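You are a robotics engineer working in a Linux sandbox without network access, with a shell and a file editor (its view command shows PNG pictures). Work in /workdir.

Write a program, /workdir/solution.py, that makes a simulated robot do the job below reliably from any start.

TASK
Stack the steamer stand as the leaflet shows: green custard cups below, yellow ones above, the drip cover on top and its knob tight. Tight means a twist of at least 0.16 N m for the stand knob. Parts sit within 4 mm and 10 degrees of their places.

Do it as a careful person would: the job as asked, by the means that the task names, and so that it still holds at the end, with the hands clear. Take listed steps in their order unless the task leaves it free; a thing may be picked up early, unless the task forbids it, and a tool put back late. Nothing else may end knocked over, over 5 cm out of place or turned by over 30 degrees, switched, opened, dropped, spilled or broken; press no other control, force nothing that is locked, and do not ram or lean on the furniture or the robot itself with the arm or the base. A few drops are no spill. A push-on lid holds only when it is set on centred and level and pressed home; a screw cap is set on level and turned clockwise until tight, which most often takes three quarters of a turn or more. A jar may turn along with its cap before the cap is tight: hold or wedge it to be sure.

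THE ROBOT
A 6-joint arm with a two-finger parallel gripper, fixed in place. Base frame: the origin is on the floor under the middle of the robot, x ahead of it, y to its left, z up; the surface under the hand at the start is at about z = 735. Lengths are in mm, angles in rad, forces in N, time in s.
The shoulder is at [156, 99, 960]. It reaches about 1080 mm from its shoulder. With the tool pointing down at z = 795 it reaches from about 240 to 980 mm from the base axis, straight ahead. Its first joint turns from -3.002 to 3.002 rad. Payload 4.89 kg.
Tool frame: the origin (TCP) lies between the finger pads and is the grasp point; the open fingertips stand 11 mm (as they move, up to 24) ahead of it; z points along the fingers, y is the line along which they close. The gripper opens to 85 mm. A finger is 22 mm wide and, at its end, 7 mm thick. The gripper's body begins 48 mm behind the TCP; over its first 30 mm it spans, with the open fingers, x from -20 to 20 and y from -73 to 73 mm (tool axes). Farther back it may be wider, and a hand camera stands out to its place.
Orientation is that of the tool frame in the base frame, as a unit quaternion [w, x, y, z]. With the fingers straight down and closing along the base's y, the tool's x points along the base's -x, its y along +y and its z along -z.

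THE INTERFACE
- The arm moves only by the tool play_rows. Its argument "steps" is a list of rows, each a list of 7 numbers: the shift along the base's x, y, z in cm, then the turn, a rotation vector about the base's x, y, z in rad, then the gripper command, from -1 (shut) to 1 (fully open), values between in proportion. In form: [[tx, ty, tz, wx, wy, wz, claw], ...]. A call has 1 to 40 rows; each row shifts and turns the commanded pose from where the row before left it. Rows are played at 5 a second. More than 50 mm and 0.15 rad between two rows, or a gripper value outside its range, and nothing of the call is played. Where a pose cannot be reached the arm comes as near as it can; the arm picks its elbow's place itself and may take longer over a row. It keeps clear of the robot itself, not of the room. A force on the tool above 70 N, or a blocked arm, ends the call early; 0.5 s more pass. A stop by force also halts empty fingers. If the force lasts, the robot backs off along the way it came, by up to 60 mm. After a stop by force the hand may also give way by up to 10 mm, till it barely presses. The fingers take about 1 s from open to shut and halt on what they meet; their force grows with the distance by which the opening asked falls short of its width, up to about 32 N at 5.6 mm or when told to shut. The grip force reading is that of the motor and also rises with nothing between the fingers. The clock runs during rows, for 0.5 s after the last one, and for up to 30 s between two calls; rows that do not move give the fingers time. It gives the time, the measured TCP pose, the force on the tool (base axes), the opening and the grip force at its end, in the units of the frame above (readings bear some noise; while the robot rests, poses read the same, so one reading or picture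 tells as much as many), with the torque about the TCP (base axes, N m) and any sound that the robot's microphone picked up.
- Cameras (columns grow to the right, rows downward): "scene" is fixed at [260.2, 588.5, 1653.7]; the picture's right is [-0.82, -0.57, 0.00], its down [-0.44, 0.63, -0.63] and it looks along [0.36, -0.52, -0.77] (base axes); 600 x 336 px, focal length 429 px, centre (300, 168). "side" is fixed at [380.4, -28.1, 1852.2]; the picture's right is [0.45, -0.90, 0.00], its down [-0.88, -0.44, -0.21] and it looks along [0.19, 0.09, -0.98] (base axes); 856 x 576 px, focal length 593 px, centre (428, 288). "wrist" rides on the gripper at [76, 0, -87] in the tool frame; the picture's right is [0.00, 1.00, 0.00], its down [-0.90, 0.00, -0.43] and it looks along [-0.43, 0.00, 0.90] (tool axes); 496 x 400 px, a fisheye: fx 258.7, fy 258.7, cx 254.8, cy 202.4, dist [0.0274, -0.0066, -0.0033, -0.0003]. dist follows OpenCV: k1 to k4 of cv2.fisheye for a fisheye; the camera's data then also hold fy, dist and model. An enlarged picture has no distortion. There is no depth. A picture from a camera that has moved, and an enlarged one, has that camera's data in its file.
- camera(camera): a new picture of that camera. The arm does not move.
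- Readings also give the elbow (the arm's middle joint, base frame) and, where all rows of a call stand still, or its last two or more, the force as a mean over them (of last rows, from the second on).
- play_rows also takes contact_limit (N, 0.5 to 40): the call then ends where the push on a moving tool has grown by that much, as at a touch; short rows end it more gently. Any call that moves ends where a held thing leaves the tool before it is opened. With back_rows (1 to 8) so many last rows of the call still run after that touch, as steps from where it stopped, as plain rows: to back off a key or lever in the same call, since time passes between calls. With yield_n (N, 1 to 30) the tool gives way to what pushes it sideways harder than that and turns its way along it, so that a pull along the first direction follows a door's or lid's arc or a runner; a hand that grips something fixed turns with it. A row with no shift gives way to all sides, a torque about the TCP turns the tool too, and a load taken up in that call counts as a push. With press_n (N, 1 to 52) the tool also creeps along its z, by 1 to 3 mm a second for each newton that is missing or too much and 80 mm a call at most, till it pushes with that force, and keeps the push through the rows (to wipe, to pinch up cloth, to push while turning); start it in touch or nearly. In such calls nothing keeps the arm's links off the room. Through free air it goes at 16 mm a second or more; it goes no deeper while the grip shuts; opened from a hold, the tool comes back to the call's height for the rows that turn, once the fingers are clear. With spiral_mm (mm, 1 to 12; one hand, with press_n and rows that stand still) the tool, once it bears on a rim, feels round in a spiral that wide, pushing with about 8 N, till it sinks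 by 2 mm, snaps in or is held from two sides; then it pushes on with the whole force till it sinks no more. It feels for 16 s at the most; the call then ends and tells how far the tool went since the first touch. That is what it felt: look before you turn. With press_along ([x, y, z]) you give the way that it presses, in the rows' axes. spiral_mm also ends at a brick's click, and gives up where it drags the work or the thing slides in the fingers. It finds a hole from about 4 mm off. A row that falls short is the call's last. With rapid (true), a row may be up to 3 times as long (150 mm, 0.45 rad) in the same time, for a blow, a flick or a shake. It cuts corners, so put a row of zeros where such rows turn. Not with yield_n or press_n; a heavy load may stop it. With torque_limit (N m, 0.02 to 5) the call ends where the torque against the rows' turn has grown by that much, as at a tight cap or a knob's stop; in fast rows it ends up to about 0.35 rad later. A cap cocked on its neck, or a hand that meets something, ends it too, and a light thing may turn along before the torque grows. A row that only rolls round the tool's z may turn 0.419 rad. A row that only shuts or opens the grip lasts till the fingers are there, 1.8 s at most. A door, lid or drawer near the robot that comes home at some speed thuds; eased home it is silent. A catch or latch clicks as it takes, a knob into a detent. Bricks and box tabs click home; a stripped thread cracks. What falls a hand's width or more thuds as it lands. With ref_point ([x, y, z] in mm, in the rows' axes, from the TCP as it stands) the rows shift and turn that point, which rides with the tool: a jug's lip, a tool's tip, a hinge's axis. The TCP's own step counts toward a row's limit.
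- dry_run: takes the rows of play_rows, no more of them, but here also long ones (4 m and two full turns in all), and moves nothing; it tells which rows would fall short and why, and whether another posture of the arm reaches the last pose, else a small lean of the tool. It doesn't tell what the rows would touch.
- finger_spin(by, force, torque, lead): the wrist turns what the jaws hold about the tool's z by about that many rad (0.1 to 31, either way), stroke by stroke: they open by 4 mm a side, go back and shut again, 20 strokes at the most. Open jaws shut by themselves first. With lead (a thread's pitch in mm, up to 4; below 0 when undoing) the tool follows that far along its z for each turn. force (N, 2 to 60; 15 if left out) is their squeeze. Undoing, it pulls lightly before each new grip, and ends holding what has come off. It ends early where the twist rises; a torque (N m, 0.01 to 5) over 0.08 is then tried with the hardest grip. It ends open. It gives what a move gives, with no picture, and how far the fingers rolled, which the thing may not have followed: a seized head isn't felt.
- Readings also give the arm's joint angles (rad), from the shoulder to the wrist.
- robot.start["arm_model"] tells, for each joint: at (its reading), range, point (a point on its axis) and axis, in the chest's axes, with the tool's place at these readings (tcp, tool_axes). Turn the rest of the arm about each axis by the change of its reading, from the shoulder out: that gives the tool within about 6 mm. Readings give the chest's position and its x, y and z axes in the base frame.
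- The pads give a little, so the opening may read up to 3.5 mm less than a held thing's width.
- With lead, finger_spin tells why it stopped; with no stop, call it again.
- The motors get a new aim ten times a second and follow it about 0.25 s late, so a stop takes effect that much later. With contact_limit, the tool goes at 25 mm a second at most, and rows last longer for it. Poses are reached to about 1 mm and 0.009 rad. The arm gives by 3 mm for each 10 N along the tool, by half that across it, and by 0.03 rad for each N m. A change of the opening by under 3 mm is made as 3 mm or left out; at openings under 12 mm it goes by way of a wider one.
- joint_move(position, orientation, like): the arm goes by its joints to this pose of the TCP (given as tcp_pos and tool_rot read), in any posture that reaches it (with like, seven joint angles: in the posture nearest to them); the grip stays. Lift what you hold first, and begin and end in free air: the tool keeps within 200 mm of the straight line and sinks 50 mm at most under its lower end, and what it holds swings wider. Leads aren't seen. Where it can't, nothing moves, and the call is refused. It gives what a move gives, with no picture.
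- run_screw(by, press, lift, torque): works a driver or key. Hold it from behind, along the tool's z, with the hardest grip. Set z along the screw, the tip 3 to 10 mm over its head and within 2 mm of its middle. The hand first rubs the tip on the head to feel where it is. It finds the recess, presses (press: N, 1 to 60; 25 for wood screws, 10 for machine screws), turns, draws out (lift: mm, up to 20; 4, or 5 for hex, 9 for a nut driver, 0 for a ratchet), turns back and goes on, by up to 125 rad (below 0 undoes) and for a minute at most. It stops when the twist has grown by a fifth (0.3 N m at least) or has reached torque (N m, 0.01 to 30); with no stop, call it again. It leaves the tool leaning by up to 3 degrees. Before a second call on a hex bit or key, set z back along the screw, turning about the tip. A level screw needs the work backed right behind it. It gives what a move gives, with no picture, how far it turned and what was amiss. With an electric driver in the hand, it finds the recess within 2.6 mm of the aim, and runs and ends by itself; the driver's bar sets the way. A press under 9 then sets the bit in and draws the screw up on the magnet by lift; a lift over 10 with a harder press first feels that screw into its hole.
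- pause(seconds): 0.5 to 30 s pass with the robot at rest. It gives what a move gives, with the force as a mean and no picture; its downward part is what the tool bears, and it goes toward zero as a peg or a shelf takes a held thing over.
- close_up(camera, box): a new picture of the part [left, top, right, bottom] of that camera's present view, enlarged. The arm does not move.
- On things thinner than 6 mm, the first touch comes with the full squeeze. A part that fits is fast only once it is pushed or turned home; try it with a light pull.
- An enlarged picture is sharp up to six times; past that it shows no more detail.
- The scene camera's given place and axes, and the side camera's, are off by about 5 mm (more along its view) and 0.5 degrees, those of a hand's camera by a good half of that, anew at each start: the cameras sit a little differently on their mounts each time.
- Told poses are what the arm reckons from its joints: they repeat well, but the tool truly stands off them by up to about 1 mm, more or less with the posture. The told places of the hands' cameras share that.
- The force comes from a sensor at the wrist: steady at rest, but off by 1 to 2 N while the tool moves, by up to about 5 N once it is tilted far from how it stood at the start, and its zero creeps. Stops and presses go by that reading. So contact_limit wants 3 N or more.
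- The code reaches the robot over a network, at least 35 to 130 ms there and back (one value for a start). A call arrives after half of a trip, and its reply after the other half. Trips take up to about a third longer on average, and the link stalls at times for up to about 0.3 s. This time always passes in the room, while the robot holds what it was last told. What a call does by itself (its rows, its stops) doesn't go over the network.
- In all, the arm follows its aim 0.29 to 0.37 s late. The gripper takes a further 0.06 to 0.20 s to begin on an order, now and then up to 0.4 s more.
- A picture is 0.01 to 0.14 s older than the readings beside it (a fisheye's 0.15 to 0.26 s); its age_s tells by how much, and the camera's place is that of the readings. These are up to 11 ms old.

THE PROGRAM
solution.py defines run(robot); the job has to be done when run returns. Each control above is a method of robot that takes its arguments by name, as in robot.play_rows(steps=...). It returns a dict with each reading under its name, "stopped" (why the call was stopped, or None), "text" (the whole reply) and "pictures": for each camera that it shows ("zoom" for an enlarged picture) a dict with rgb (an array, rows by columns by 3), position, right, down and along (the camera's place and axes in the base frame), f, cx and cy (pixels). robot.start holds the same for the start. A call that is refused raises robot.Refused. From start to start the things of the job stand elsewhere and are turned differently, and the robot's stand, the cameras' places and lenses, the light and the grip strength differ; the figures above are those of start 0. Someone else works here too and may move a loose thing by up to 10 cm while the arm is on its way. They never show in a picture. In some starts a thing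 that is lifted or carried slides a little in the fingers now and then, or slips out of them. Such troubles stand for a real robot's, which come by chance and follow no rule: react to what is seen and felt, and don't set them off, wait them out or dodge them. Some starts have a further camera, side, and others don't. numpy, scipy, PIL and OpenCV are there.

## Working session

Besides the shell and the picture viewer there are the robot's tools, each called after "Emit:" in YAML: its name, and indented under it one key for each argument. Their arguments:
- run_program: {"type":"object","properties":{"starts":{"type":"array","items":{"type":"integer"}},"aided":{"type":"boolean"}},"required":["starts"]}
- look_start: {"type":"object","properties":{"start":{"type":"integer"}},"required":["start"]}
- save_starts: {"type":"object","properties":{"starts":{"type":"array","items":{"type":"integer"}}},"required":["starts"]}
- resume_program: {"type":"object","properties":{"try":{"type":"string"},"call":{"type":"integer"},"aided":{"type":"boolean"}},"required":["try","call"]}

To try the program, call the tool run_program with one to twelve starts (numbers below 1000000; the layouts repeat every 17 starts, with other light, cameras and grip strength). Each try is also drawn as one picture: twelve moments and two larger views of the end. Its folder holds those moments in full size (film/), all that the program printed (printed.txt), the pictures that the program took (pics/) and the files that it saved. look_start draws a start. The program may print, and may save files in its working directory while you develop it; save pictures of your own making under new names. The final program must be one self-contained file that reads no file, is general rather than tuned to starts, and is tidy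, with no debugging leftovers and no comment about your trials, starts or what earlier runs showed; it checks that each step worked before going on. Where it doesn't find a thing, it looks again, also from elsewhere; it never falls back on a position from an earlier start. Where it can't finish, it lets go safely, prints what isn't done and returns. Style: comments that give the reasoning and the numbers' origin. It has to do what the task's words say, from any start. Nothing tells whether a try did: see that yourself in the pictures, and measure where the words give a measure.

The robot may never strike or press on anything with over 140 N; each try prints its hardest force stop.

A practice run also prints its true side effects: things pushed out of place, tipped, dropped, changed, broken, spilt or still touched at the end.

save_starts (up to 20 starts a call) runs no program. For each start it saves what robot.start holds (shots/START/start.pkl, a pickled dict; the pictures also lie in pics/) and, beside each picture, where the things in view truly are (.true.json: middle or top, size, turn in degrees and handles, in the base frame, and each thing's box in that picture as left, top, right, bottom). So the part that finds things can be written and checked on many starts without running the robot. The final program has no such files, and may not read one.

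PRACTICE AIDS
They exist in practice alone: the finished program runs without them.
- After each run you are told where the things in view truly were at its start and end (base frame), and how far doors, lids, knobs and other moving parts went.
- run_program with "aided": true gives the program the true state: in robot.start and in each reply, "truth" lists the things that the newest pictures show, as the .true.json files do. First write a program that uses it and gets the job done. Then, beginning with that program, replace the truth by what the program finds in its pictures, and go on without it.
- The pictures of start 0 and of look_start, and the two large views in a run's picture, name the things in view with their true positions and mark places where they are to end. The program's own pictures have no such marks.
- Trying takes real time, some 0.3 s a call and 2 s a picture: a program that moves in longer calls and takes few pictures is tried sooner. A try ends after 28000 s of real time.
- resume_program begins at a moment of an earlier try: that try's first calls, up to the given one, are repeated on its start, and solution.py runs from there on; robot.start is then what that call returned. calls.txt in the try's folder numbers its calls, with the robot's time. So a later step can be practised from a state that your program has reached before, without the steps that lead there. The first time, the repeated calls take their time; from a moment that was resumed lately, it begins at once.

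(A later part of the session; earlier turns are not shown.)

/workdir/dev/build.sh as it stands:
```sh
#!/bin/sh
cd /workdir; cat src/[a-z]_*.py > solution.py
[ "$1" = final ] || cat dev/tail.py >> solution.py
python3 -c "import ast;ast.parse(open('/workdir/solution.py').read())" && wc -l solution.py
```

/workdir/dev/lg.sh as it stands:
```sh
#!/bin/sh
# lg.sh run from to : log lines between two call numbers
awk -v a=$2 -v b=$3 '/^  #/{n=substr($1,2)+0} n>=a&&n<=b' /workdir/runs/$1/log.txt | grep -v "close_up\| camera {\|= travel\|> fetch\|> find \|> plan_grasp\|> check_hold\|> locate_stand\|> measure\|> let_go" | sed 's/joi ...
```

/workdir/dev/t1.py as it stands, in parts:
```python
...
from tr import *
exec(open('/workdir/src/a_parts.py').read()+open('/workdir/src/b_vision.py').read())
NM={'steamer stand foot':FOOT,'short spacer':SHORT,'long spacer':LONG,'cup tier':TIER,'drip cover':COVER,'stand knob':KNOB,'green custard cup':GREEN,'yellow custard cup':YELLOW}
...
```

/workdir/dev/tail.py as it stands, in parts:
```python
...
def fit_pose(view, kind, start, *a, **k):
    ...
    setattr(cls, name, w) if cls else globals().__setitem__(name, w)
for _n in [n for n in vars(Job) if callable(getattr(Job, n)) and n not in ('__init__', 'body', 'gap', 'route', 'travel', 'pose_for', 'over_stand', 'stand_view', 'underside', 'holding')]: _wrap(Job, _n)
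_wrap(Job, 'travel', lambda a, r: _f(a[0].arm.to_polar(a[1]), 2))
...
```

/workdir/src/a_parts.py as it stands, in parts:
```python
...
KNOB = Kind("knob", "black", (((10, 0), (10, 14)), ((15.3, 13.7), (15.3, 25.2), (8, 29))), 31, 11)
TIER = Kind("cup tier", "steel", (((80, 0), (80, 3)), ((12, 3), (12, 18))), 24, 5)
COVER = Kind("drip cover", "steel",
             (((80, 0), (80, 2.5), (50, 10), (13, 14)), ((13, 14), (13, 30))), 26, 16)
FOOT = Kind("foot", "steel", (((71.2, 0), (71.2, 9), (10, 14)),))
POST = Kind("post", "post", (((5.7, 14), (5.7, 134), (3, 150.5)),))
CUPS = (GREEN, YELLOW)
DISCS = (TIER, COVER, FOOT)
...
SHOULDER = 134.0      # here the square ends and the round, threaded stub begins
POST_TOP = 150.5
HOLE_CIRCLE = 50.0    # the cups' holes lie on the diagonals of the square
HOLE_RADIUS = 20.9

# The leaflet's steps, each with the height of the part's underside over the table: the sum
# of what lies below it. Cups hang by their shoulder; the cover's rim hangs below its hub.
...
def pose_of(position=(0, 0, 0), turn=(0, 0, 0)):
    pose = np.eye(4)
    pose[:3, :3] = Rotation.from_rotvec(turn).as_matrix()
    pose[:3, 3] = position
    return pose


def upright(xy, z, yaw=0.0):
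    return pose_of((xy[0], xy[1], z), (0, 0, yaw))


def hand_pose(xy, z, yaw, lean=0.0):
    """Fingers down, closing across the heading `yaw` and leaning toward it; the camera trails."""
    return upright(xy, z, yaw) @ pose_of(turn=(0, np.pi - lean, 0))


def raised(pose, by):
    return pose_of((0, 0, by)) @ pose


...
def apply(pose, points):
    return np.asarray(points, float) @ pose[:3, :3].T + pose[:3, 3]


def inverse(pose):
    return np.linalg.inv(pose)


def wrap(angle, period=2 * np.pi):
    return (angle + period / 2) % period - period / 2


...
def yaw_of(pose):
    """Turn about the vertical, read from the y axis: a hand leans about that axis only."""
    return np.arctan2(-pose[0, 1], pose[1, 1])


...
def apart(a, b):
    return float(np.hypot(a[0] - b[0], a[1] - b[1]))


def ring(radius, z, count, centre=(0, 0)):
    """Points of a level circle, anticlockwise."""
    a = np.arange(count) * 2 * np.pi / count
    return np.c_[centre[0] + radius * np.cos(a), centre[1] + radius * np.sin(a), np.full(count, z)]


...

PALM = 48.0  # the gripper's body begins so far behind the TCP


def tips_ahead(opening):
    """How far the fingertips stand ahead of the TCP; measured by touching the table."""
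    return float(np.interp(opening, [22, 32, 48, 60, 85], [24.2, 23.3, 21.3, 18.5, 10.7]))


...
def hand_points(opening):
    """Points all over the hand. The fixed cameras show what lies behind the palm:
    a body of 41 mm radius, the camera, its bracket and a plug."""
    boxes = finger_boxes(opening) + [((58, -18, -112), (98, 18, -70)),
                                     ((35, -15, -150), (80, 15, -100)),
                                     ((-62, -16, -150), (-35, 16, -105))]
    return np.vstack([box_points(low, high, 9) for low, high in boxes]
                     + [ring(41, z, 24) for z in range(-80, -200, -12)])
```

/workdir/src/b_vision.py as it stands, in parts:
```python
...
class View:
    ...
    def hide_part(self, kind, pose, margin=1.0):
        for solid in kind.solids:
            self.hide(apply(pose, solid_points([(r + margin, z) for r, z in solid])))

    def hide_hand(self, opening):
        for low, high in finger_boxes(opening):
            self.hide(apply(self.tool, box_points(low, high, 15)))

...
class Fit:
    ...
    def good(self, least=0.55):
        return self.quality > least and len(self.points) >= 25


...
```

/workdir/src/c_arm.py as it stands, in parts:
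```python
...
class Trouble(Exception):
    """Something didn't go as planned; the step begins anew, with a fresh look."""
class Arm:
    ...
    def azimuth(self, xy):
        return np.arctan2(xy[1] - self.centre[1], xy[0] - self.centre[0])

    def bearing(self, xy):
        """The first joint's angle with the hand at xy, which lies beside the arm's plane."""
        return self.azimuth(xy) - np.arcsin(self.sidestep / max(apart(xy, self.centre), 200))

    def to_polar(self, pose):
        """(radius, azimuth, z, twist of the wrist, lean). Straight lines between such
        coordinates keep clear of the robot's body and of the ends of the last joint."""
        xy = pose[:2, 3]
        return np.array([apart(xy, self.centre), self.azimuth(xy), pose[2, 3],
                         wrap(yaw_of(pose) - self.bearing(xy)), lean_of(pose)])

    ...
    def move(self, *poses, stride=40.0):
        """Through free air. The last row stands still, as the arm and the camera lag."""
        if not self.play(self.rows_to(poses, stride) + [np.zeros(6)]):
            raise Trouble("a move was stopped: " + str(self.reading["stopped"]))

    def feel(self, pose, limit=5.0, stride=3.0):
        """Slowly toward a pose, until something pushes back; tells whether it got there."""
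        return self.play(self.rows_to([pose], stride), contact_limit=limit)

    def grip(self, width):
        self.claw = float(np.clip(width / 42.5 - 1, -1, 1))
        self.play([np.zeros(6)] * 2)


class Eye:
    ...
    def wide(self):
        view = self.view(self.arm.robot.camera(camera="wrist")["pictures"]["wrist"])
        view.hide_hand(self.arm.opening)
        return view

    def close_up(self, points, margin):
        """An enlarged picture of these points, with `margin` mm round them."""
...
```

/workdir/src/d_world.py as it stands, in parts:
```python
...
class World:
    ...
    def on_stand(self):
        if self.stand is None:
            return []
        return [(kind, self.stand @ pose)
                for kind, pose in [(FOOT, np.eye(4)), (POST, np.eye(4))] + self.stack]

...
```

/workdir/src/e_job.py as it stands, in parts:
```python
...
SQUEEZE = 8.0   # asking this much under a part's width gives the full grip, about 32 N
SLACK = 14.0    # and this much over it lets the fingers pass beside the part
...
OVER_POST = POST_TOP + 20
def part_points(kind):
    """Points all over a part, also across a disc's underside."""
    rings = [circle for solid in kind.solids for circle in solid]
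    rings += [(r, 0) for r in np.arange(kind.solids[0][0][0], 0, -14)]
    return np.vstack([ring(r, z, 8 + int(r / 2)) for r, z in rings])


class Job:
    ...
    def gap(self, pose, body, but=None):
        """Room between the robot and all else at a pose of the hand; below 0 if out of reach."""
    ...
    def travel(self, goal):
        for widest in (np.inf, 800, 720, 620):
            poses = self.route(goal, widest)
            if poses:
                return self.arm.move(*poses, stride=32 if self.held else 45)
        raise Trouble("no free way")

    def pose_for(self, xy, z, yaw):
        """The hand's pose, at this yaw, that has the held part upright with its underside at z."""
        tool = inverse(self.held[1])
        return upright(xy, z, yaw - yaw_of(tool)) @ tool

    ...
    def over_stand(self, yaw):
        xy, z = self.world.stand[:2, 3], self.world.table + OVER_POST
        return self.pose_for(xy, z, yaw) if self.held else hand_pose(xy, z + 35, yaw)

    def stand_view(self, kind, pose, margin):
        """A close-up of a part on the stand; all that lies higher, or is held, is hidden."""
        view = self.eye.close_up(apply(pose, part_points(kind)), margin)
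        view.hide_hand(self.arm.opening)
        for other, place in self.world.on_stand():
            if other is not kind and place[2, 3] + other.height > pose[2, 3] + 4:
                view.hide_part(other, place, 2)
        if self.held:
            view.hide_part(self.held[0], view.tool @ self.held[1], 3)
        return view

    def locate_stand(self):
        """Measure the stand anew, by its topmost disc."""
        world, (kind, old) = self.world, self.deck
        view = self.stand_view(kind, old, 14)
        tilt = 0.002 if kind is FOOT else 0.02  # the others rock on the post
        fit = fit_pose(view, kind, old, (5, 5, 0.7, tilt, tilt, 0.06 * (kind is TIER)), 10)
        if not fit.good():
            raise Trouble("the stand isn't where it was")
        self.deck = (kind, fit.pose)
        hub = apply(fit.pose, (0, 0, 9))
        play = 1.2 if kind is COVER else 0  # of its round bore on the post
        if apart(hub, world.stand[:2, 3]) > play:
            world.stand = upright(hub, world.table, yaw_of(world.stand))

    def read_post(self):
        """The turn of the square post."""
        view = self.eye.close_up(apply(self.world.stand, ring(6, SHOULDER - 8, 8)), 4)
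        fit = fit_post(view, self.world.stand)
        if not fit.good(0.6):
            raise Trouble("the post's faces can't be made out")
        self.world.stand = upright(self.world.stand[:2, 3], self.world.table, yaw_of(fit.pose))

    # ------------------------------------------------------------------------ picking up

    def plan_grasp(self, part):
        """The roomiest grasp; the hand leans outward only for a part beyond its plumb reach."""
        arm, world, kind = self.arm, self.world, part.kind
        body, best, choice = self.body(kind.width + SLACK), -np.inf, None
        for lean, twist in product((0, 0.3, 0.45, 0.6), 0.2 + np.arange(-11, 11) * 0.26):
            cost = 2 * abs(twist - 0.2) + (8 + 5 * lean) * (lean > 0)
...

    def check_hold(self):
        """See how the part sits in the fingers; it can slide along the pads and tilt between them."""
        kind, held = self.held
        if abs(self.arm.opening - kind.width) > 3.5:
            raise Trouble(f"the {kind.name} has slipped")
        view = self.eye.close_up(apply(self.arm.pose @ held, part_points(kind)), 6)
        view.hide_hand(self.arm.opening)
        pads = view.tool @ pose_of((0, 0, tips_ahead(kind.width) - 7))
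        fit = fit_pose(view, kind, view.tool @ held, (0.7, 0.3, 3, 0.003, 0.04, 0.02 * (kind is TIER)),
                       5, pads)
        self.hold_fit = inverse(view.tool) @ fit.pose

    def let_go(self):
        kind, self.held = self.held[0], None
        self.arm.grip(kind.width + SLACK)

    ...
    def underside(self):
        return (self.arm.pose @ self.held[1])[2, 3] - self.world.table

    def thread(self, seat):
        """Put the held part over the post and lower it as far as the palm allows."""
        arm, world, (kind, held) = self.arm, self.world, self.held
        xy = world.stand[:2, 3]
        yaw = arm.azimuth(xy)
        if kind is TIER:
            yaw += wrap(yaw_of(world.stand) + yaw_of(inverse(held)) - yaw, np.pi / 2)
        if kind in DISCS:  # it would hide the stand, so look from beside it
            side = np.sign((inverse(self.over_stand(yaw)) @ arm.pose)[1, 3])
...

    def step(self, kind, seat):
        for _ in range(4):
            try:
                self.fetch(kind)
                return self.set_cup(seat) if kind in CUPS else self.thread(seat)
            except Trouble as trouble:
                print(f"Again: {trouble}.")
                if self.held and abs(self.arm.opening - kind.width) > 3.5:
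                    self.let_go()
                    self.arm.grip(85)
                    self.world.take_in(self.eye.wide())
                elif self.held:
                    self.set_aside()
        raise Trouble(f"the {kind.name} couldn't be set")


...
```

View /workdir/v/m.png

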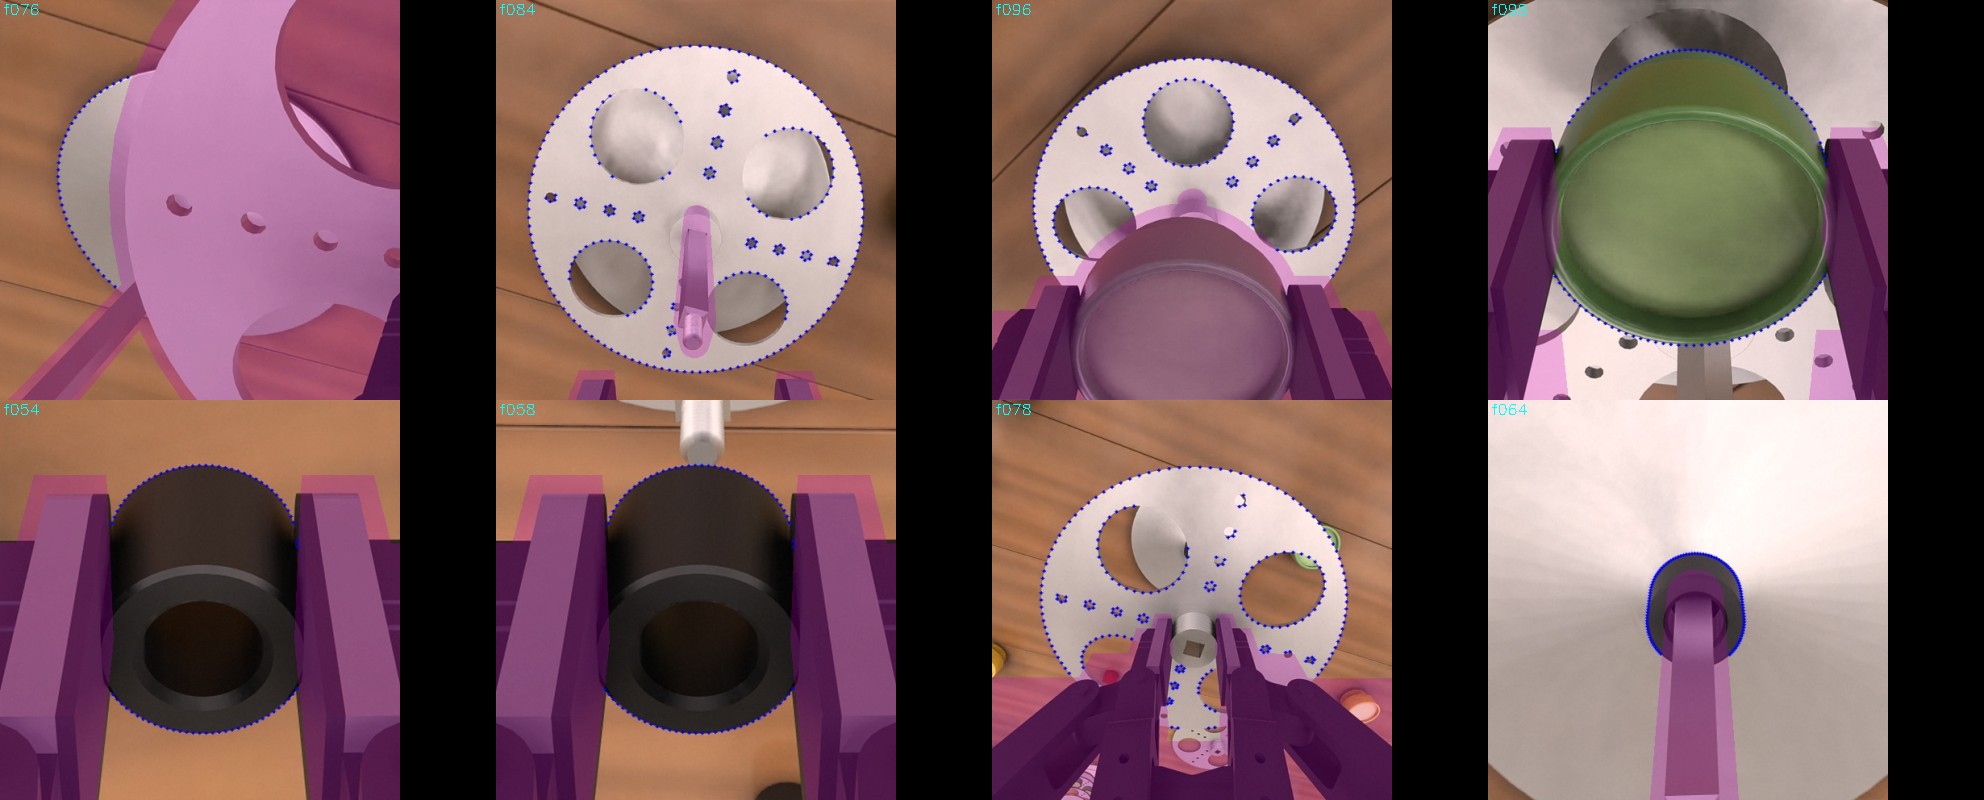

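```bash
cd /workdir && grep "check_hold .*q=\|TROUBLE\|STEP\|stopped in\|sound\|= solve\|= fit_post\|find_leaflet\|> set_\|> thread" runs/007_start4/log.txt | sed 's/joints allow[^|]*|\?//; s/, /,/g' | cut -c1-200;  dev/lg.sh 007_start4 108 118
```

```text
    = find_leaflet ([608.0,782.0,735.0],-45)
  #19 play_rows 34 {'contact_limit': 4} t=58 [560.6,464.3,759.3] F [0.4,0.7,0.3] M [-0.12,0.1,0.01] op 22.1 0.1 j6 -0.199 (3s)  stopped in row 24: the force on the tool changed by as much as was asked
    = solve_mount ([2.27,0.97,4.49],0.13,'table',np.float64(735.1089999999999))
    = fit_post ('q=1.00',[-0.5,0.0,-0.1],'yaw 39.5','TRUE steamer stan [571.0,655.0,810.0] yaw -50.0 tilt 0 z [735.0,885.0]')
== STEP 0 call 34 real 80
    fit check_hold short spacer q=0.97 n=73 [367.9,518.3,790.7] yaw 57.8 tilt 0.7 d_tool [-0.3,0.4,0.1] [0.0,-0.2,0.0] TRUE short spacer [369.0,519.0,801.0] yaw 18.0 tilt 1 z [790.0,811.0]
> thread 14.0
    fit check_hold short spacer q=0.96 n=73 [570.8,655.7,905.7] yaw 51.8 tilt 0.6 d_tool [-0.3,0.3,0.1] [0.0,-0.5,0.0] TRUE short spacer [572.0,656.0,916.0] yaw 12.0 tilt 0 z [906.0,926.0]
  #50 play_rows 26 {'contact_limit': 6} t=118 [571.8,656.1,870.3] F [-0.1,1.1,-0.7] M [-0.1,0.15,0.0] op 21.6 24.6 j6 -0.159 (6s)  stopped in row 18: the force on the tool changed by as much as was as
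== STEP 1 call 53 real 111
    fit check_hold cup tier q=0.90 n=218 [398.7,749.1,789.2] yaw 46.3 tilt 0.2 d_tool [-0.0,0.3,0.4] [0.1,-0.2,0.0] TRUE cup tier [399.0,749.0,798.0] yaw -44.0 tilt 0 z [789.0,807.0]
> thread 34.0
    fit check_hold cup tier q=0.70 n=169 [570.7,655.5,904.8] yaw 39.4 tilt 0.3 d_tool [-0.1,0.3,0.5] [0.1,-0.1,0.1] TRUE cup tier [571.0,656.0,914.0] yaw -51.0 tilt 0 z [905.0,923.0]
== STEP 2 call 72 real 145
    fit check_hold green cup q=0.98 n=94 [321.9,462.1,789.2] yaw 57.3 tilt 1.9 d_tool [-0.7,0.2,0.6] [0.0,-1.7,0.0] TRUE green custar [322.0,462.0,805.0] yaw 67.0 tilt 0 z [789.0,820.0]
> set_cup 23.0
    fit check_hold green cup q=0.90 n=88 [575.5,704.7,780.2] yaw -95.1 tilt 2.0 d_tool [-0.7,0.2,6.5] [-0.0,-1.7,-0.0] TRUE green custar [575.0,705.0,795.0] yaw -86.0 tilt 0 z [780.0,811.0]
  #88 play_rows 7 {'contact_limit': 4} t=178 [574.8,705.4,802.0] F [0.2,0.5,0.3] M [-0.11,0.08,0.0] op 47.2 24.0 j6 2.443 (3s)  stopped in row 7: the force on the tool changed by as much as was asked;
!! TROUBLE in set_cup the green cup doesn't go into its hole
> set_aside
  #92 play_rows 10 {'contact_limit': 4} t=190 [410.7,560.4,779.1] F [1.0,-0.1,0.3] M [0.05,0.16,0.01] op 47.2 24.6 j6 -0.201 (2s)  stopped in row 7: the force on the tool changed by as much as was ask
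    fit check_hold green cup q=0.99 n=95 [409.8,560.2,788.7] yaw 58.2 tilt 0.9 d_tool [-0.7,0.3,0.4] [0.0,-1.5,0.0] TRUE green custar [410.0,560.0,804.0] yaw 67.0 tilt 1 z [789.0,819.0]
> set_cup 23.0
    fit check_hold green cup q=0.80 n=76 [574.8,704.6,786.3] yaw -95.1 tilt 1.8 d_tool [-0.7,0.2,0.5] [0.0,-1.6,-0.0] TRUE green custar [575.0,705.0,802.0] yaw -86.0 tilt 0 z [787.0,817.0]
  #110 play_rows 7 {'contact_limit': 4} t=218 [574.3,705.1,801.6] F [1.5,1.2,0.1] M [-0.19,0.24,0.0] op 47.2 24.6 j6 2.45 (3s)  stopped in row 7: the force on the tool changed by as much as was asked;
== STEP 3 call 113 real 228
    fit check_hold green cup q=0.97 n=94 [298.1,833.9,789.1] yaw 76.6 tilt 1.6 d_tool [-0.7,0.3,0.4] [0.0,-1.2,0.0] TRUE green custar [299.0,834.0,804.0] yaw -42.0 tilt 0 z [789.0,819.0]
> set_cup 23.0
    fit check_hold green cup q=0.84 n=82 [619.7,650.1,786.2] yaw 175.0 tilt 1.4 d_tool [-0.8,0.3,0.5] [-0.0,-1.2,0.0] TRUE green custar [620.0,650.0,802.0] yaw 56.0 tilt 0 z [786.0,817.0]
  #129 play_rows 7 {'contact_limit': 4} t=250 [620.0,650.8,802.1] F [1.4,0.4,0.2] M [-0.05,0.21,0.0] op 47.7 24.3 j6 -2.347 (3s)  stopped in row 7: the force on the tool changed by as much as was aske
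!! TROUBLE in set_cup the green cup doesn't go into its hole
> set_aside
  #133 play_rows 10 {'contact_limit': 4} t=261 [560.2,464.5,773.0] F [1.4,1.0,0.4] M [-0.13,0.16,0.0] op 47.7 23.9 j6 -0.199 (3s)  stopped in row 10: the force on the tool changed by as much as was as
    fit check_hold green cup q=0.96 n=93 [560.8,465.1,788.9] yaw 42.6 tilt 1.3 d_tool [-1.0,0.2,0.4] [0.0,-1.8,0.0] TRUE green custar [561.0,464.0,804.0] yaw -76.0 tilt 0 z [789.0,819.0]
> set_cup 23.0
    fit check_hold green cup q=0.84 n=82 [620.2,650.4,786.3] yaw 174.5 tilt 2.1 d_tool [-1.1,0.2,0.4] [0.0,-1.9,0.0] TRUE green custar [621.0,650.0,802.0] yaw 55.0 tilt 1 z [786.0,817.0]
  #151 play_rows 7 {'contact_limit': 4} t=288 [621.6,651.1,801.6] F [1.0,0.4,1.0] M [-0.08,0.23,0.01] op 47.7 24.3 j6 -2.344 (3s)  stopped in row 7: the force on the tool changed by as much as was ask
!! TROUBLE in set_cup the green cup doesn't go into its hole
> set_aside
  #155 play_rows 10 {'contact_limit': 4} t=299 [553.4,464.2,773.4] F [1.3,-0.7,0.2] M [0.06,0.18,0.0] op 47.7 24.3 j6 -0.199 (3s)  stopped in row 10: the force on the tool changed by as much as was as
    fit check_hold green cup q=0.99 n=96 [553.8,464.8,788.9] yaw 43.3 tilt 1.5 d_tool [-0.7,0.3,0.5] [0.0,-1.4,0.0] TRUE green custar [554.0,464.0,804.0] yaw -76.0 tilt 0 z [789.0,819.0]
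> set_cup 23.0
    fit check_hold green cup q=0.85 n=86 [620.7,649.8,779.8] yaw 174.8 tilt 1.5 d_tool [-0.7,0.2,6.7] [0.0,-1.5,0.0] TRUE green custar [621.0,650.0,795.0] yaw 57.0 tilt 0 z [780.0,810.0]
  #173 play_rows 7 {'contact_limit': 4} t=326 [621.0,650.9,802.1] F [1.5,0.4,1.0] M [-0.03,0.23,0.01] op 47.7 24.1 j6 -2.346 (4s)  stopped in row 7: the force on the tool changed by as much as was ask
!! TROUBLE in set_cup the green cup doesn't go into its hole
> set_aside
  #177 play_rows 10 {'contact_limit': 4} t=336 [554.4,464.3,785.1] F [1.9,0.1,-0.2] M [-0.01,0.29,0.0] op 46.7 21.9 j6 -0.202 (1s)  stopped in row 5: the force on the tool changed by as much as was as
    fit check_hold green cup q=0.98 n=91 [553.5,465.2,790.7] yaw 43.3 tilt 2.0 d_tool [-0.4,0.4,0.5] [-0.0,-1.6,0.0] TRUE green custar [554.0,465.0,806.0] yaw -74.0 tilt 1 z [791.0,821.0]
> set_cup 23.0
    fit check_hold green cup q=0.89 n=84 [621.1,650.0,786.0] yaw 174.4 tilt 1.6 d_tool [-0.4,0.4,0.6] [-0.0,-1.6,0.0] TRUE green custar [622.0,650.0,801.0] yaw 57.0 tilt 0 z [786.0,816.0]
  #195 play_rows 6 {'contact_limit': 4} t=363 [620.1,651.2,802.2] F [1.2,-0.2,0.3] M [-0.01,0.21,0.04] op 47.2 24.6 j6 -2.346 (3s)  stopped in row 6: the force on the tool changed by as much as was as
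!! TROUBLE in set_cup the green cup doesn't go into its hole
> set_aside
  #199 play_rows 10 {'contact_limit': 4} t=374 [555.1,464.5,775.9] F [1.3,0.1,0.2] M [0.0,0.18,0.01] op 47.2 25.1 j6 -0.201 (3s)  stopped in row 8: the force on the tool changed by as much as was aske
!! TROUBLE in step the green cup couldn't be set
    fit check_hold green cup q=0.80 n=76 [574.8,704.6,786.3] yaw -95.1 tilt 1.8 d_tool [-0.7,0.2,0.5] [0.0,-1.6,-0.0] TRUE green custar [575.0,705.0,802.0] yaw -86.0 tilt 0 z [787.0,817.0]
  #109 2  t=216 [575.6,705.2,814.8] F [1.2,0.9,-1.0] M [-0.13,0.17,0.0] op 47.2 24.8 j6 2.447 (1s) 
  #110 7 {'contact_limit': 4} t=218 [574.3,705.1,801.6] F [1.5,1.2,0.1] M [-0.19,0.24,0.0] op 47.2 24.6 j6 2.45 (3s)  stopped in row 7: 
  #111 2  t=219 [574.3,705.1,801.6] F [1.7,1.0,0.1] M [-0.14,0.27,0.01] op 62.4 0.2 j6 2.45 (2s) 
  #112 7  t=221 [575.1,705.9,941.0] F [1.3,1.2,0.7] M [-0.18,0.19,0.0] op 62.4 0.1 j6 2.438 (1s) 
> confirm green cup 
    fit confirm green cup q=0.64 n=77 [574.7,705.2,755.1] yaw -0.0 tilt 0.0 d_tool [-0.3,-0.5,3.0] [-0.0,-0.0,0.0] TRUE green custar [575.0,705.0,770.0] yaw -86.0 tilt 4 z [754.0,787.0]
== STEP 3 call 113 real 228
> step green cup 23.0
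> pick_up green cup
> look_at [298.6,837.2]
  #114 31  t=228 [290.5,808.4,940.3] F [1.6,0.2,0.7] M [-0.01,0.24,0.0] op 62.4 0.0 j6 -0.192 (4s) 
    = take_in 12: ct(270,605) dc(698,513) gc(468,220) gc(672,193) *gc(301,837) k(448,401) ls(488,288) ss(507,349) yc(883,462) yc(467,482) *yc(350,964) *yc(222,798)
  #116 2  t=230 [290.5,808.4,940.2] F [1.6,0.5,0.5] M [-0.06,0.24,0.0] op 62.4 0.0 j6 -0.192 (1s) 
  #117 7  t=232 [300.4,836.8,827.3] F [0.8,0.3,0.9] M [-0.06,0.14,0.01] op 62.4 0.1 j6 -0.199 (1s) 
    fit measure green cup q=0.81 n=97 [298.8,834.4,735.0] yaw 0.0 tilt 0.0 d_tool [2.5,1.2,0.1] [0.0,-0.0,-0.0] TRUE green custar [300.0,835.0,750.0] yaw -42.0 tilt 0 z [735.0,765.0]
```

```bash
cd /workdir && python3 - <<'E'
s=open('src/a_parts.py').read()
s=s.replace('''PALM = 48.0  # the gripper's body begins so far behind the TCP
''','''PALM = 48.0  # the gripper's body begins so far behind the TCP
WIDE = 82.0  # and from here on it is wide enough to meet the post from a cup's hole (by touch)
''').replace("((-62, -16, -150), (-35, 16, -105))]","((-62, -20, -150), (-35, 20, -WIDE))]").replace("ring(41, z, 24) for z in range(-80, -200, -12)","ring(45, z, 24) for z in np.arange(-WIDE, -200, -12)").replace("a body of 41 mm radius","a round body")
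open('src/a_parts.py','w').write(s)

s=open('src/e_job.py').read()
old=s[s.index("    def stand_view("):s.index("    def read_post(")]
s=s.replace(old,'''    def stand_view(self, kind, pose, margin):
        """A close-up of a part on the stand; what rises above it, or is held, is hidden."""
        view = self.eye.close_up(apply(pose, part_points(kind)), margin)
        view.hide_hand(self.arm.opening)
        for other, place in self.world.on_stand():
            if other is POST or kind in DISCS and other not in DISCS and \\
                    place[2, 3] + other.height > pose[2, 3] + 10:
                view.hide_part(other, place, 2)
        if self.held:
            view.hide_part(self.held[0], view.tool @ self.held[1], 4)
        return view

    def fit_deck(self, kind, pose):
        tilt = 0.002 if kind is FOOT else 0.04  # the others rock on the post
        return fit_pose(self.stand_view(kind, pose, 14), kind, pose,
                        (4, 4, 1, tilt, tilt, 0.06 * (kind is TIER)), 8)

    def locate_stand(self):
        """Measure the stand anew, by its topmost disc."""
        world, (kind, old) = self.world, self.deck
        fit = self.fit_deck(kind, old)
        if not fit.good():
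            raise Trouble("the stand isn't where it was")
        self.deck = (kind, fit.pose)
        hub = apply(fit.pose, (0, 0, 9))
        play = 1.2 if kind is COVER else 0  # of its round bore on the post
        if apart(hub, world.stand[:2, 3]) > play:
            world.stand = upright(hub, world.table, yaw_of(world.stand))

    def glance_at_stand(self):
        """A held disc hides what lies below it: see from beside the stand that it hasn't moved."""
        arm, xy, body = self.arm, self.world.stand[:2, 3], self.body()
        poses = []
        for twist, side in product(np.arange(-2.4, 2.5, 0.4), (-1, 1)):
            poses.append(self.over_stand(arm.bearing(xy) + twist) @ pose_of((-90, 150 * side, 0)))
        poses.sort(key=lambda pose: apart(pose[:2, 3], arm.pose[:2, 3])
                   + 100 * abs(arm.to_polar(pose)[3] - 0.2))
        self.travel(next((p for p in poses if self.gap(p, body) > 20), poses[0]))
        fit = self.fit_deck(*self.deck)
        if not fit.good() or apart(fit.pose[:2, 3], self.deck[1][:2, 3]) > 2.5:
            raise Trouble("the stand isn't where it was")

''')
old=s[s.index("    def check_hold("):s.index("    def let_go(")]
s=s.replace(old,'''    def check_hold(self):
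        """See how the part sits in the fingers; it can slide along the pads and tilt between them."""
        kind, held = self.held
        if abs(self.arm.opening - kind.width) > 3.5:
            raise Trouble(f"the {kind.name} has slipped")
        view = self.eye.close_up(apply(self.arm.pose @ held, part_points(kind)), 10)
        view.hide_hand(self.arm.opening)
        pads = view.tool @ pose_of((0, 0, tips_ahead(kind.width) - 7))
        fit = fit_pose(view, kind, view.tool @ held, (0.7, 0.3, 5, 0.003, 0.04, 0.02 * (kind is TIER)),
                       9, pads)
        held = held.copy()
        held[2, 3] = (inverse(view.tool) @ fit.pose)[2, 3]
        self.held = (kind, held)

''')
old=s[s.index("    def thread("):s.index("    def step(")]
s=s.replace(old,'''    def hover_over_post(self, yaw):
        if self.held[0] in DISCS:
            self.glance_at_stand()
            self.travel(self.over_stand(yaw))
        else:
            self.travel(self.over_stand(yaw))
            self.locate_stand()
        self.check_hold()
        self.arm.move(self.pose_for(self.world.stand[:2, 3], self.world.table + POST_TOP + 4, yaw))

    def thread(self, seat):
        """Put the held part over the post and lower it as far as the palm allows."""
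        arm, world, (kind, held) = self.arm, self.world, self.held
        yaw, grip_yaw = arm.azimuth(world.stand[:2, 3]), yaw_of(inverse(held))
        if kind is TIER:
            yaw += wrap(yaw_of(world.stand) + grip_yaw - yaw, np.pi / 2)
        self.hover_over_post(yaw)
        xy, last = world.stand[:2, 3], 0
        lowest = max(seat - 0.5, POST_TOP + 2.5 - PALM - self.held[1][2, 3])
        # The shoulder's bevel centres the part with a little push. A square bore that is
        # turned by more than its play of 0.07 rad stays there, and other turns are tried.
        for turn in (0, 0, 0.07, -0.07, 0.14, -0.14):
            if turn:
                arm.move(self.pose_for(xy, world.table + SHOULDER + 4, yaw + turn))
            arm.feel(self.pose_for(xy, world.table + lowest, yaw + turn), limit=7)
            if abs(self.underside() - SHOULDER) > 7:
                break
        if self.underside() > SHOULDER - 7:
            arm.move(self.over_stand(yaw + turn))
            raise Trouble(f"the {kind.name} doesn't go over the post")
        for _ in range(3):  # it may rub on the way down
            if self.underside() > lowest + 2:
                arm.feel(self.pose_for(xy, world.table + lowest, yaw + turn), limit=7)
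        self.let_go()
        arm.move(self.over_stand(yaw + turn), stride=20)
        self.confirm(kind, upright(xy, world.table + seat, yaw + turn - grip_yaw))

    def set_cup(self, seat):
        """Hang the held cup in a free hole, with the fingers across and the camera outside."""
        arm, world, (kind, _) = self.arm, self.world, self.held

        def holes():
            return apply(self.deck[1] @ pose_of(turn=(0, 0, np.pi / 4)), ring(HOLE_CIRCLE, 3, 4))

        def twist(hole):
            return wrap(np.arctan2(*(world.stand[:2, 3] - hole[:2])[::-1]) - arm.bearing(hole))

        # Where the wrist runs out, the fingers stand askew, so that hole is filled first;
        # then the one opposite, as a lopsided tier tilts on the post.
        cups = [pose[:2, 3] for other, pose in world.on_stand() if other is kind]
        index = max(range(4), key=lambda i: (min([apart(holes()[i], cup) for cup in cups] + [99]) // 30,
                                             abs(twist(holes()[i]))))
        yaw = arm.bearing(holes()[index]) + np.clip(twist(holes()[index]), -arm.TWIST, arm.TWIST)
        self.travel(self.pose_for(holes()[index], world.table + OVER_POST, yaw))
        self.locate_stand()
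        self.check_hold()
        hole = holes()[index]
        lowest = world.table + POST_TOP + 1.5 - WIDE
        above = self.pose_for(hole, hole[2] + 12, yaw)
        arm.move(self.pose_for(hole, world.table + OVER_POST, yaw), above, stride=25)
        seated = self.pose_for(hole, hole[2] - CUP_SHOULDER, yaw)
        arm.feel(raised(seated, max(0, lowest - seated[2, 3])))
        self.check_hold()
        if world.table + self.underside() > hole[2] - 2:
            arm.move(self.pose_for(hole, world.table + OVER_POST, yaw))
            raise Trouble(f"the {kind.name} doesn't go into its hole")
        self.let_go()
        arm.move(hand_pose(hole, world.table + OVER_POST + 35, yaw), stride=25)
        self.confirm(kind, upright(hole, world.table + seat))

    def confirm(self, kind, pose):
        """See that a part which has been let go sits in its place."""
        world = self.world
        world.stack.append((kind, inverse(world.stand) @ pose))
        if kind in DISCS:
            fit = self.fit_deck(kind, pose)
        else:
            self.locate_stand()
            pose = world.on_stand()[-1][1]
            if kind in CUPS:  # it tilts with its tier
                deck = self.deck[1]
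                pose = deck @ pose_of((*apply(inverse(deck), pose[:3, 3])[:2], 3 - CUP_SHOULDER))
            fit = fit_pose(self.stand_view(kind, pose, 8), kind, pose, (1, 1, 2, 0, 0, 0), 5)
        if not fit.good(0.5) or np.linalg.norm(fit.pose[:3, 3] - pose[:3, 3]) > 3.5:
            world.stack.pop()
            raise Trouble(f"the {kind.name} isn't seen in its place")
        if kind in DISCS:
            self.deck = (kind, fit.pose)
            world.stand = upright(apply(fit.pose, (0, 0, 9)), world.table, yaw_of(world.stand))

    def roll(self, angle, pace=0.41, **limits):
        """Turn the hand about its own axis; angles over 0 are clockwise from above."""
        count = int(np.ceil(abs(angle) / pace))
        return self.arm.play([np.r_[0, 0, 0, self.arm.pose[:3, 2] * angle / count]] * count, **limits)

    def screw_on(self, seat):
        arm, world = self.arm, self.world
        yaw = arm.bearing(world.stand[:2, 3]) + 2.7
        self.hover_over_post(yaw)
        arm.feel(self.pose_for(world.stand[:2, 3], world.table + seat, yaw), limit=4)
        for stroke in range(14):
            if not self.roll(5.3, press_n=8, torque_limit=0.2):
                break
            arm.grip(KNOB.width + SLACK)
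            self.roll(-5.3)
            arm.grip(KNOB.width - SQUEEZE)
        self.robot.pause(seconds=1)
        self.let_go()
        arm.move(raised(arm.pose, 50))
        self.eye.wide()

''')
s=s.replace("return self.set_cup(seat) if kind in CUPS else self.thread(seat)","return (self.set_cup if kind in CUPS else self.screw_on if kind is KNOB\n                        else self.thread)(seat)")
open('src/e_job.py','w').write(s)
s=open('src/a_parts.py').read()
s=s.replace("HOLE_RADIUS = 20.9\n","HOLE_RADIUS = 20.9\nCUP_SHOULDER = 14.0\n")
open('src/a_parts.py','w').write(s)
E
sed -i "s/'underside', 'holding'/'underside', 'holding', 'roll', 'fit_deck'/" dev/tail.py; dev/build.sh
```

```text
1375 solution.py
```

Emit:
run_program:
  starts: [0,4,1,2,3,5]
  aided: true

```text
start 0: the program ran to its end; ended at 651 s after 359 calls; force stops 0; side effects: none; picture: runs/008_start0/film.png
truly, at the start (base frame, mm): steamer stand foot middle [419.0, 6.0, 810.0], turned 3.0 degrees; short spacer middle [574.0, 12.0, 745.0], turned 64.0 degrees; cup tier middle [550.0, 185.0, 744.0], turned -90.0 degrees; green custard cup middle [751.0, 429.0, 750.0], turned 85.0 degrees; green custard cup middle [374.0, 128.0, 750.0], turned 171.0 degrees; green custard cup middle [322.0, -200.0, 750.0], turned 66.0 degrees; green custard cup middle [414.0, -261.0, 750.0], turned 9.0 degrees; long spacer middle [656.0, -46.0, 750.0], turned -2.0 degrees; cup tier middle [752.0, 164.0, 744.0], turned -19.0 degrees; yellow custard cup middle [681.0, 326.0, 750.0], turned -10.0 degrees; yellow custard cup middle [574.0, 328.0, 750.0], turned -179.0 degrees; yellow custard cup middle [668.0, -217.0, 750.0], turned -106.0 degrees; yellow custard cup middle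 [615.0, -317.0, 750.0], turned 46.0 degrees; short spacer middle [650.0, -145.0, 745.0], turned -53.0 degrees; drip cover middle [771.0, -50.0, 750.0], turned -173.0 degrees; stand knob middle [770.0, -302.0, 749.0], turned 90.0 degrees
truly, at the end (base frame, mm): steamer stand foot middle [419.0, 6.0, 810.0], turned 3.0 degrees; short spacer middle [419.0, 6.0, 759.0], turned 77.0 degrees; cup tier middle [419.0, 5.0, 778.0], turned -87.0 degrees; green custard cup middle [385.0, -32.0, 773.0], turned 99.0 degrees; green custard cup middle [456.0, -28.0, 773.0], turned -17.0 degrees; green custard cup middle [382.0, 40.0, 773.0], turned 74.0 degrees; green custard cup middle [452.0, 42.0, 773.0], turned -81.0 degrees; long spacer middle [420.0, 6.0, 802.0], turned 7.0 degrees; cup tier middle [419.0, 6.0, 826.0], turned 3.0 degrees; yellow custard cup middle [385.0, -32.0, 821.0], turned 10.0 degrees; yellow custard cup middle [452.0, 42.0, 821.0], turned 19.0 degrees; yellow custard cup middle [456.0, -28.0, 821.0], turned 51.0 degrees; yellow custard cup middle [381.0, 40.0, 821.0], turned 34.0 degrees; short spacer middle [419.0, 6.0, 845.0], turned -37.0 degrees; drip cover middle [419.0, 6.0, 859.0], turned -168.0 degrees; stand knob middle [419.0, 6.0, 889.0], turned -138.0 degrees

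start 4: the program ran to its end; ended at 376 s after 208 calls; force stops 0; side effects: none; picture: runs/008_start4/film.png
truly, at the start (base frame, mm): steamer stand foot middle [571.0, 655.0, 810.0], turned -50.0 degrees; short spacer middle [369.0, 519.0, 745.0], turned 18.0 degrees; cup tier middle [270.0, 606.0, 744.0], turned -46.0 degrees; green custard cup middle [300.0, 835.0, 750.0], turned -42.0 degrees; green custard cup middle [322.0, 462.0, 750.0], turned 67.0 degrees; green custard cup middle [669.0, 201.0, 750.0], turned 142.0 degrees; green custard cup middle [470.0, 222.0, 750.0], turned -129.0 degrees; long spacer middle [490.0, 286.0, 750.0], turned 140.0 degrees; cup tier middle [400.0, 750.0, 744.0], turned -44.0 degrees; yellow custard cup middle [223.0, 796.0, 750.0], turned -108.0 degrees; yellow custard cup middle [348.0, 962.0, 750.0], turned 34.0 degrees; yellow custard cup middle [464.0, 482.0, 750.0], turned -16.0 degrees; yellow custard cup middle [877.0, 465.0, 750.0], turned 106.0 degrees; short spacer middle [509.0, 348.0, 745.0], turned 112.0 degrees; drip cover middle [696.0, 518.0, 750.0], turned 126.0 degrees; stand knob middle [448.0, 401.0, 749.0], turned 19.0 degrees
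truly, at the end (base frame, mm): steamer stand foot middle [571.0, 655.0, 810.0], turned -50.0 degrees; short spacer middle [571.0, 656.0, 759.0], turned -16.0 degrees; cup tier middle [571.0, 655.0, 778.0], turned -50.0 degrees; green custard cup middle [567.0, 606.0, 773.0], turned -33.0 degrees; green custard cup middle [575.0, 705.0, 773.0], turned -85.0 degrees; green custard cup middle [522.0, 660.0, 773.0], turned 119.0 degrees; green custard cup middle [620.0, 651.0, 773.0], turned 23.0 degrees; long spacer middle [571.0, 655.0, 802.0], turned 150.0 degrees; cup tier middle [434.0, 797.0, 744.0], turned -44.0 degrees; yellow custard cup middle [223.0, 796.0, 750.0], turned -108.0 degrees; yellow custard cup middle [348.0, 962.0, 750.0], turned 34.0 degrees; yellow custard cup middle [464.0, 482.0, 750.0], turned -16.0 degrees; yellow custard cup middle [877.0, 465.0, 750.0], turned 106.0 degrees; short spacer middle [509.0, 348.0, 745.0], turned 112.0 degrees; drip cover middle [696.0, 518.0, 750.0], turned 126.0 degrees; stand knob middle [448.0, 401.0, 749.0], turned 19.0 degrees
Again: the fingers missed the cup tier.
Again: a move was stopped: stopped in row 5: the held thing left the tool; the commanded pose is now the measured one.
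Again: no free way.
Again: no free way.
Again: no free way.
Again: no free way.
Not done: the cup tier couldn't be set

start 1: the program ran to its end; ended at 743 s after 432 calls; force stops 0; side effects: none; picture: runs/008_start1/film.png
truly, at the start (base frame, mm): steamer stand foot middle [673.0, 519.0, 810.0], turned 38.0 degrees; short spacer middle [630.0, 395.0, 745.0], turned -115.0 degrees; cup tier middle [341.0, 391.0, 744.0], turned -176.0 degrees; green custard cup middle [227.0, 652.0, 750.0], turned 24.0 degrees; green custard cup middle [361.0, 853.0, 750.0], turned 45.0 degrees; green custard cup middle [946.0, 215.0, 750.0], turned -119.0 degrees; green custard cup middle [688.0, 275.0, 750.0], turned -137.0 degrees; long spacer middle [688.0, 681.0, 750.0], turned -88.0 degrees; cup tier middle [481.0, 651.0, 744.0], turned -31.0 degrees; yellow custard cup middle [238.0, 548.0, 750.0], turned 142.0 degrees; yellow custard cup middle [450.0, 880.0, 750.0], turned -61.0 degrees; yellow custard cup middle [916.0, 305.0, 750.0], turned -163.0 degrees; yellow custard cup middle [718.0, 146.0, 750.0], turned 68.0 degrees; short spacer middle [833.0, 250.0, 745.0], turned 141.0 degrees; drip cover middle [826.0, 412.0, 750.0], turned -44.0 degrees; stand knob middle [461.0, 215.0, 749.0], turned 14.0 degrees
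truly, at the end (base frame, mm): steamer stand foot middle [672.0, 519.0, 810.0], turned 37.0 degrees; short spacer middle [673.0, 519.0, 759.0], turned -110.0 degrees; cup tier middle [672.0, 519.0, 826.0], turned -148.0 degrees; green custard cup middle [679.0, 568.0, 773.0], turned -144.0 degrees; green custard cup middle [665.0, 470.0, 773.0], turned 54.0 degrees; green custard cup middle [623.0, 527.0, 773.0], turned -143.0 degrees; green custard cup middle [722.0, 510.0, 773.0], turned 12.0 degrees; long spacer middle [672.0, 520.0, 802.0], turned -91.0 degrees; cup tier middle [673.0, 519.0, 778.0], turned -54.0 degrees; yellow custard cup middle [684.0, 567.0, 821.0], turned -30.0 degrees; yellow custard cup middle [660.0, 470.0, 821.0], turned -55.0 degrees; yellow custard cup middle [721.0, 508.0, 821.0], turned -20.0 degrees; yellow custard cup middle [623.0, 531.0, 821.0], turned 43.0 degrees; short spacer middle [672.0, 519.0, 845.0], turned 141.0 degrees; drip cover middle [673.0, 520.0, 859.0], turned 45.0 degrees; stand knob middle [672.0, 519.0, 889.0], turned -139.0 degrees

start 2: the program ran to its end; ended at 646 s after 356 calls; force stops 0; side effects: none; picture: runs/008_start2/film.png
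truly, at the start (base frame, mm): steamer stand foot middle [481.0, 2.0, 810.0], turned 104.0 degrees; short spacer middle [617.0, -404.0, 745.0], turned -36.0 degrees; cup tier middle [441.0, 193.0, 744.0], turned 93.0 degrees; green custard cup middle [516.0, 398.0, 750.0], turned -30.0 degrees; green custard cup middle [778.0, 456.0, 750.0], turned -100.0 degrees; green custard cup middle [399.0, -152.0, 750.0], turned 76.0 degrees; green custard cup middle [588.0, -291.0, 750.0], turned -6.0 degrees; long spacer middle [823.0, 19.0, 750.0], turned -33.0 degrees; cup tier middle [726.0, 165.0, 744.0], turned -98.0 degrees; yellow custard cup middle [631.0, 424.0, 750.0], turned -144.0 degrees; yellow custard cup middle [433.0, 328.0, 750.0], turned 157.0 degrees; yellow custard cup middle [814.0, -271.0, 750.0], turned -23.0 degrees; yellow custard cup middle [709.0, -275.0, 750.0], turned 96.0 degrees; short spacer middle [669.0, 40.0, 745.0], turned 148.0 degrees; drip cover middle [758.0, -109.0, 750.0], turned -86.0 degrees; stand knob middle [513.0, -214.0, 749.0], turned -91.0 degrees
truly, at the end (base frame, mm): steamer stand foot middle [481.0, 2.0, 810.0], turned 104.0 degrees; cup tier middle [481.0, 2.0, 778.0], turned 104.0 degrees; green custard cup middle [507.0, 45.0, 773.0], turned 171.0 degrees; green custard cup middle [456.0, -41.0, 773.0], turned -75.0 degrees; green custard cup middle [524.0, -24.0, 773.0], turned -109.0 degrees; green custard cup middle [438.0, 28.0, 773.0], turned -6.0 degrees; long spacer middle [481.0, 3.0, 802.0], turned -39.0 degrees; cup tier middle [481.0, 2.0, 826.0], turned -76.0 degrees; yellow custard cup middle [506.0, 46.0, 821.0], turned 59.0 degrees; yellow custard cup middle [524.0, -23.0, 821.0], turned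 -100.0 degrees; yellow custard cup middle [456.0, -40.0, 821.0], turned 54.0 degrees; yellow custard cup middle [438.0, 29.0, 821.0], turned 88.0 degrees; short spacer middle [481.0, 3.0, 759.0], turned 117.0 degrees; drip cover middle [481.0, 3.0, 859.0], turned -77.0 degrees; stand knob middle [481.0, 2.0, 889.0], turned 4.0 degrees

start 3: the program ran to its end; ended at 325 s after 177 calls; force stops 0; side effects: none; picture: runs/008_start3/film.png
truly, at the start (base frame, mm): steamer stand foot middle [549.0, 402.0, 810.0], turned -46.0 degrees; short spacer middle [626.0, 156.0, 745.0], turned 169.0 degrees; cup tier middle [272.0, 369.0, 744.0], turned 46.0 degrees; green custard cup middle [227.0, 641.0, 750.0], turned -110.0 degrees; green custard cup middle [367.0, 500.0, 750.0], turned 166.0 degrees; green custard cup middle [557.0, 239.0, 750.0], turned 111.0 degrees; green custard cup middle [872.0, 72.0, 750.0], turned 149.0 degrees; long spacer middle [468.0, 267.0, 750.0], turned 179.0 degrees; cup tier middle [516.0, 622.0, 744.0], turned -45.0 degrees; yellow custard cup middle [84.0, 438.0, 750.0], turned -134.0 degrees; yellow custard cup middle [301.0, 737.0, 750.0], turned -114.0 degrees; yellow custard cup middle [428.0, 206.0, 750.0], turned -11.0 degrees; yellow custard cup middle [533.0, 118.0, 750.0], turned -62.0 degrees; short spacer middle [894.0, 259.0, 745.0], turned -8.0 degrees; drip cover middle [759.0, 342.0, 750.0], turned -58.0 degrees; stand knob middle [742.0, 54.0, 749.0], turned -41.0 degrees
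truly, at the end (base frame, mm): steamer stand foot middle [549.0, 402.0, 810.0], turned -46.0 degrees; short spacer middle [550.0, 402.0, 759.0], turned -160.0 degrees; cup tier middle [272.0, 369.0, 744.0], turned 46.0 degrees; green custard cup middle [549.0, 453.0, 772.0], turned 84.0 degrees; green custard cup middle [598.0, 402.0, 773.0], turned -70.0 degrees; green custard cup middle [581.0, 163.0, 750.0], turned 118.0 degrees; green custard cup middle [498.0, 403.0, 773.0], turned 142.0 degrees; long spacer middle [468.0, 267.0, 750.0], turned 179.0 degrees; cup tier middle [549.0, 402.0, 778.0], turned -46.0 degrees; yellow custard cup middle [84.0, 438.0, 750.0], turned -134.0 degrees; yellow custard cup middle [301.0, 737.0, 750.0], turned -114.0 degrees; yellow custard cup middle [428.0, 206.0, 750.0], turned -11.0 degrees; yellow custard cup middle [533.0, 118.0, 750.0], turned -62.0 degrees; short spacer middle [894.0, 259.0, 745.0], turned -8.0 degrees; drip cover middle [759.0, 342.0, 750.0], turned -58.0 degrees; stand knob middle [742.0, 54.0, 749.0], turned -41.0 degrees
Again: the fingers missed the green cup.
Again: the green cup isn't as it was seen.
Again: the green cup isn't as it was seen.
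Again: the green cup isn't as it was seen.
Again: the green cup isn't as it was seen.
Not done: the green cup couldn't be set

start 5: the program ran to its end; ended at 656 s after 386 calls; force stops 0; side effects: none; picture: runs/008_start5/film.png
truly, at the start (base frame, mm): steamer stand foot middle [558.0, 554.0, 810.0], turned -46.0 degrees; short spacer middle [485.0, 412.0, 745.0], turned -77.0 degrees; cup tier middle [374.0, 618.0, 744.0], turned -47.0 degrees; green custard cup middle [352.0, 960.0, 750.0], turned -159.0 degrees; green custard cup middle [179.0, 472.0, 750.0], turned 119.0 degrees; green custard cup middle [603.0, 158.0, 750.0], turned 140.0 degrees; green custard cup middle [521.0, 354.0, 750.0], turned -135.0 degrees; long spacer middle [423.0, 476.0, 750.0], turned 131.0 degrees; cup tier middle [501.0, 763.0, 744.0], turned -47.0 degrees; yellow custard cup middle [211.0, 760.0, 750.0], turned 130.0 degrees; yellow custard cup middle [342.0, 823.0, 750.0], turned 65.0 degrees; yellow custard cup middle [692.0, 285.0, 750.0], turned -5.0 degrees; yellow custard cup middle [764.0, 210.0, 750.0], turned 20.0 degrees; short spacer middle [644.0, 444.0, 745.0], turned 22.0 degrees; drip cover middle [762.0, 495.0, 750.0], turned -43.0 degrees; stand knob middle [587.0, 391.0, 749.0], turned -169.0 degrees
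truly, at the end (base frame, mm): steamer stand foot middle [558.0, 554.0, 810.0], turned -46.0 degrees; short spacer middle [558.0, 554.0, 845.0], turned -95.0 degrees; cup tier middle [558.0, 554.0, 778.0], turned -48.0 degrees; green custard cup middle [560.0, 605.0, 773.0], turned 32.0 degrees; green custard cup middle [507.0, 557.0, 773.0], turned 44.0 degrees; green custard cup middle [557.0, 504.0, 773.0], turned -138.0 degrees; green custard cup middle [608.0, 553.0, 773.0], turned 7.0 degrees; long spacer middle [558.0, 555.0, 802.0], turned 118.0 degrees; cup tier middle [558.0, 554.0, 826.0], turned -50.0 degrees; yellow custard cup middle [554.0, 504.0, 821.0], turned 134.0 degrees; yellow custard cup middle [562.0, 604.0, 821.0], turned -103.0 degrees; yellow custard cup middle [608.0, 550.0, 821.0], turned 146.0 degrees; yellow custard cup middle [508.0, 559.0, 821.0], turned -1.0 degrees; short spacer middle [559.0, 554.0, 759.0], turned 34.0 degrees; drip cover middle [558.0, 555.0, 859.0], turned 115.0 degrees; stand knob middle [558.0, 554.0, 889.0], turned 98.0 degrees
Again: the green cup isn't as it was seen.
Again: a move was stopped: stopped in row 5: the held thing left the tool; the commanded pose is now the measured one.
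```

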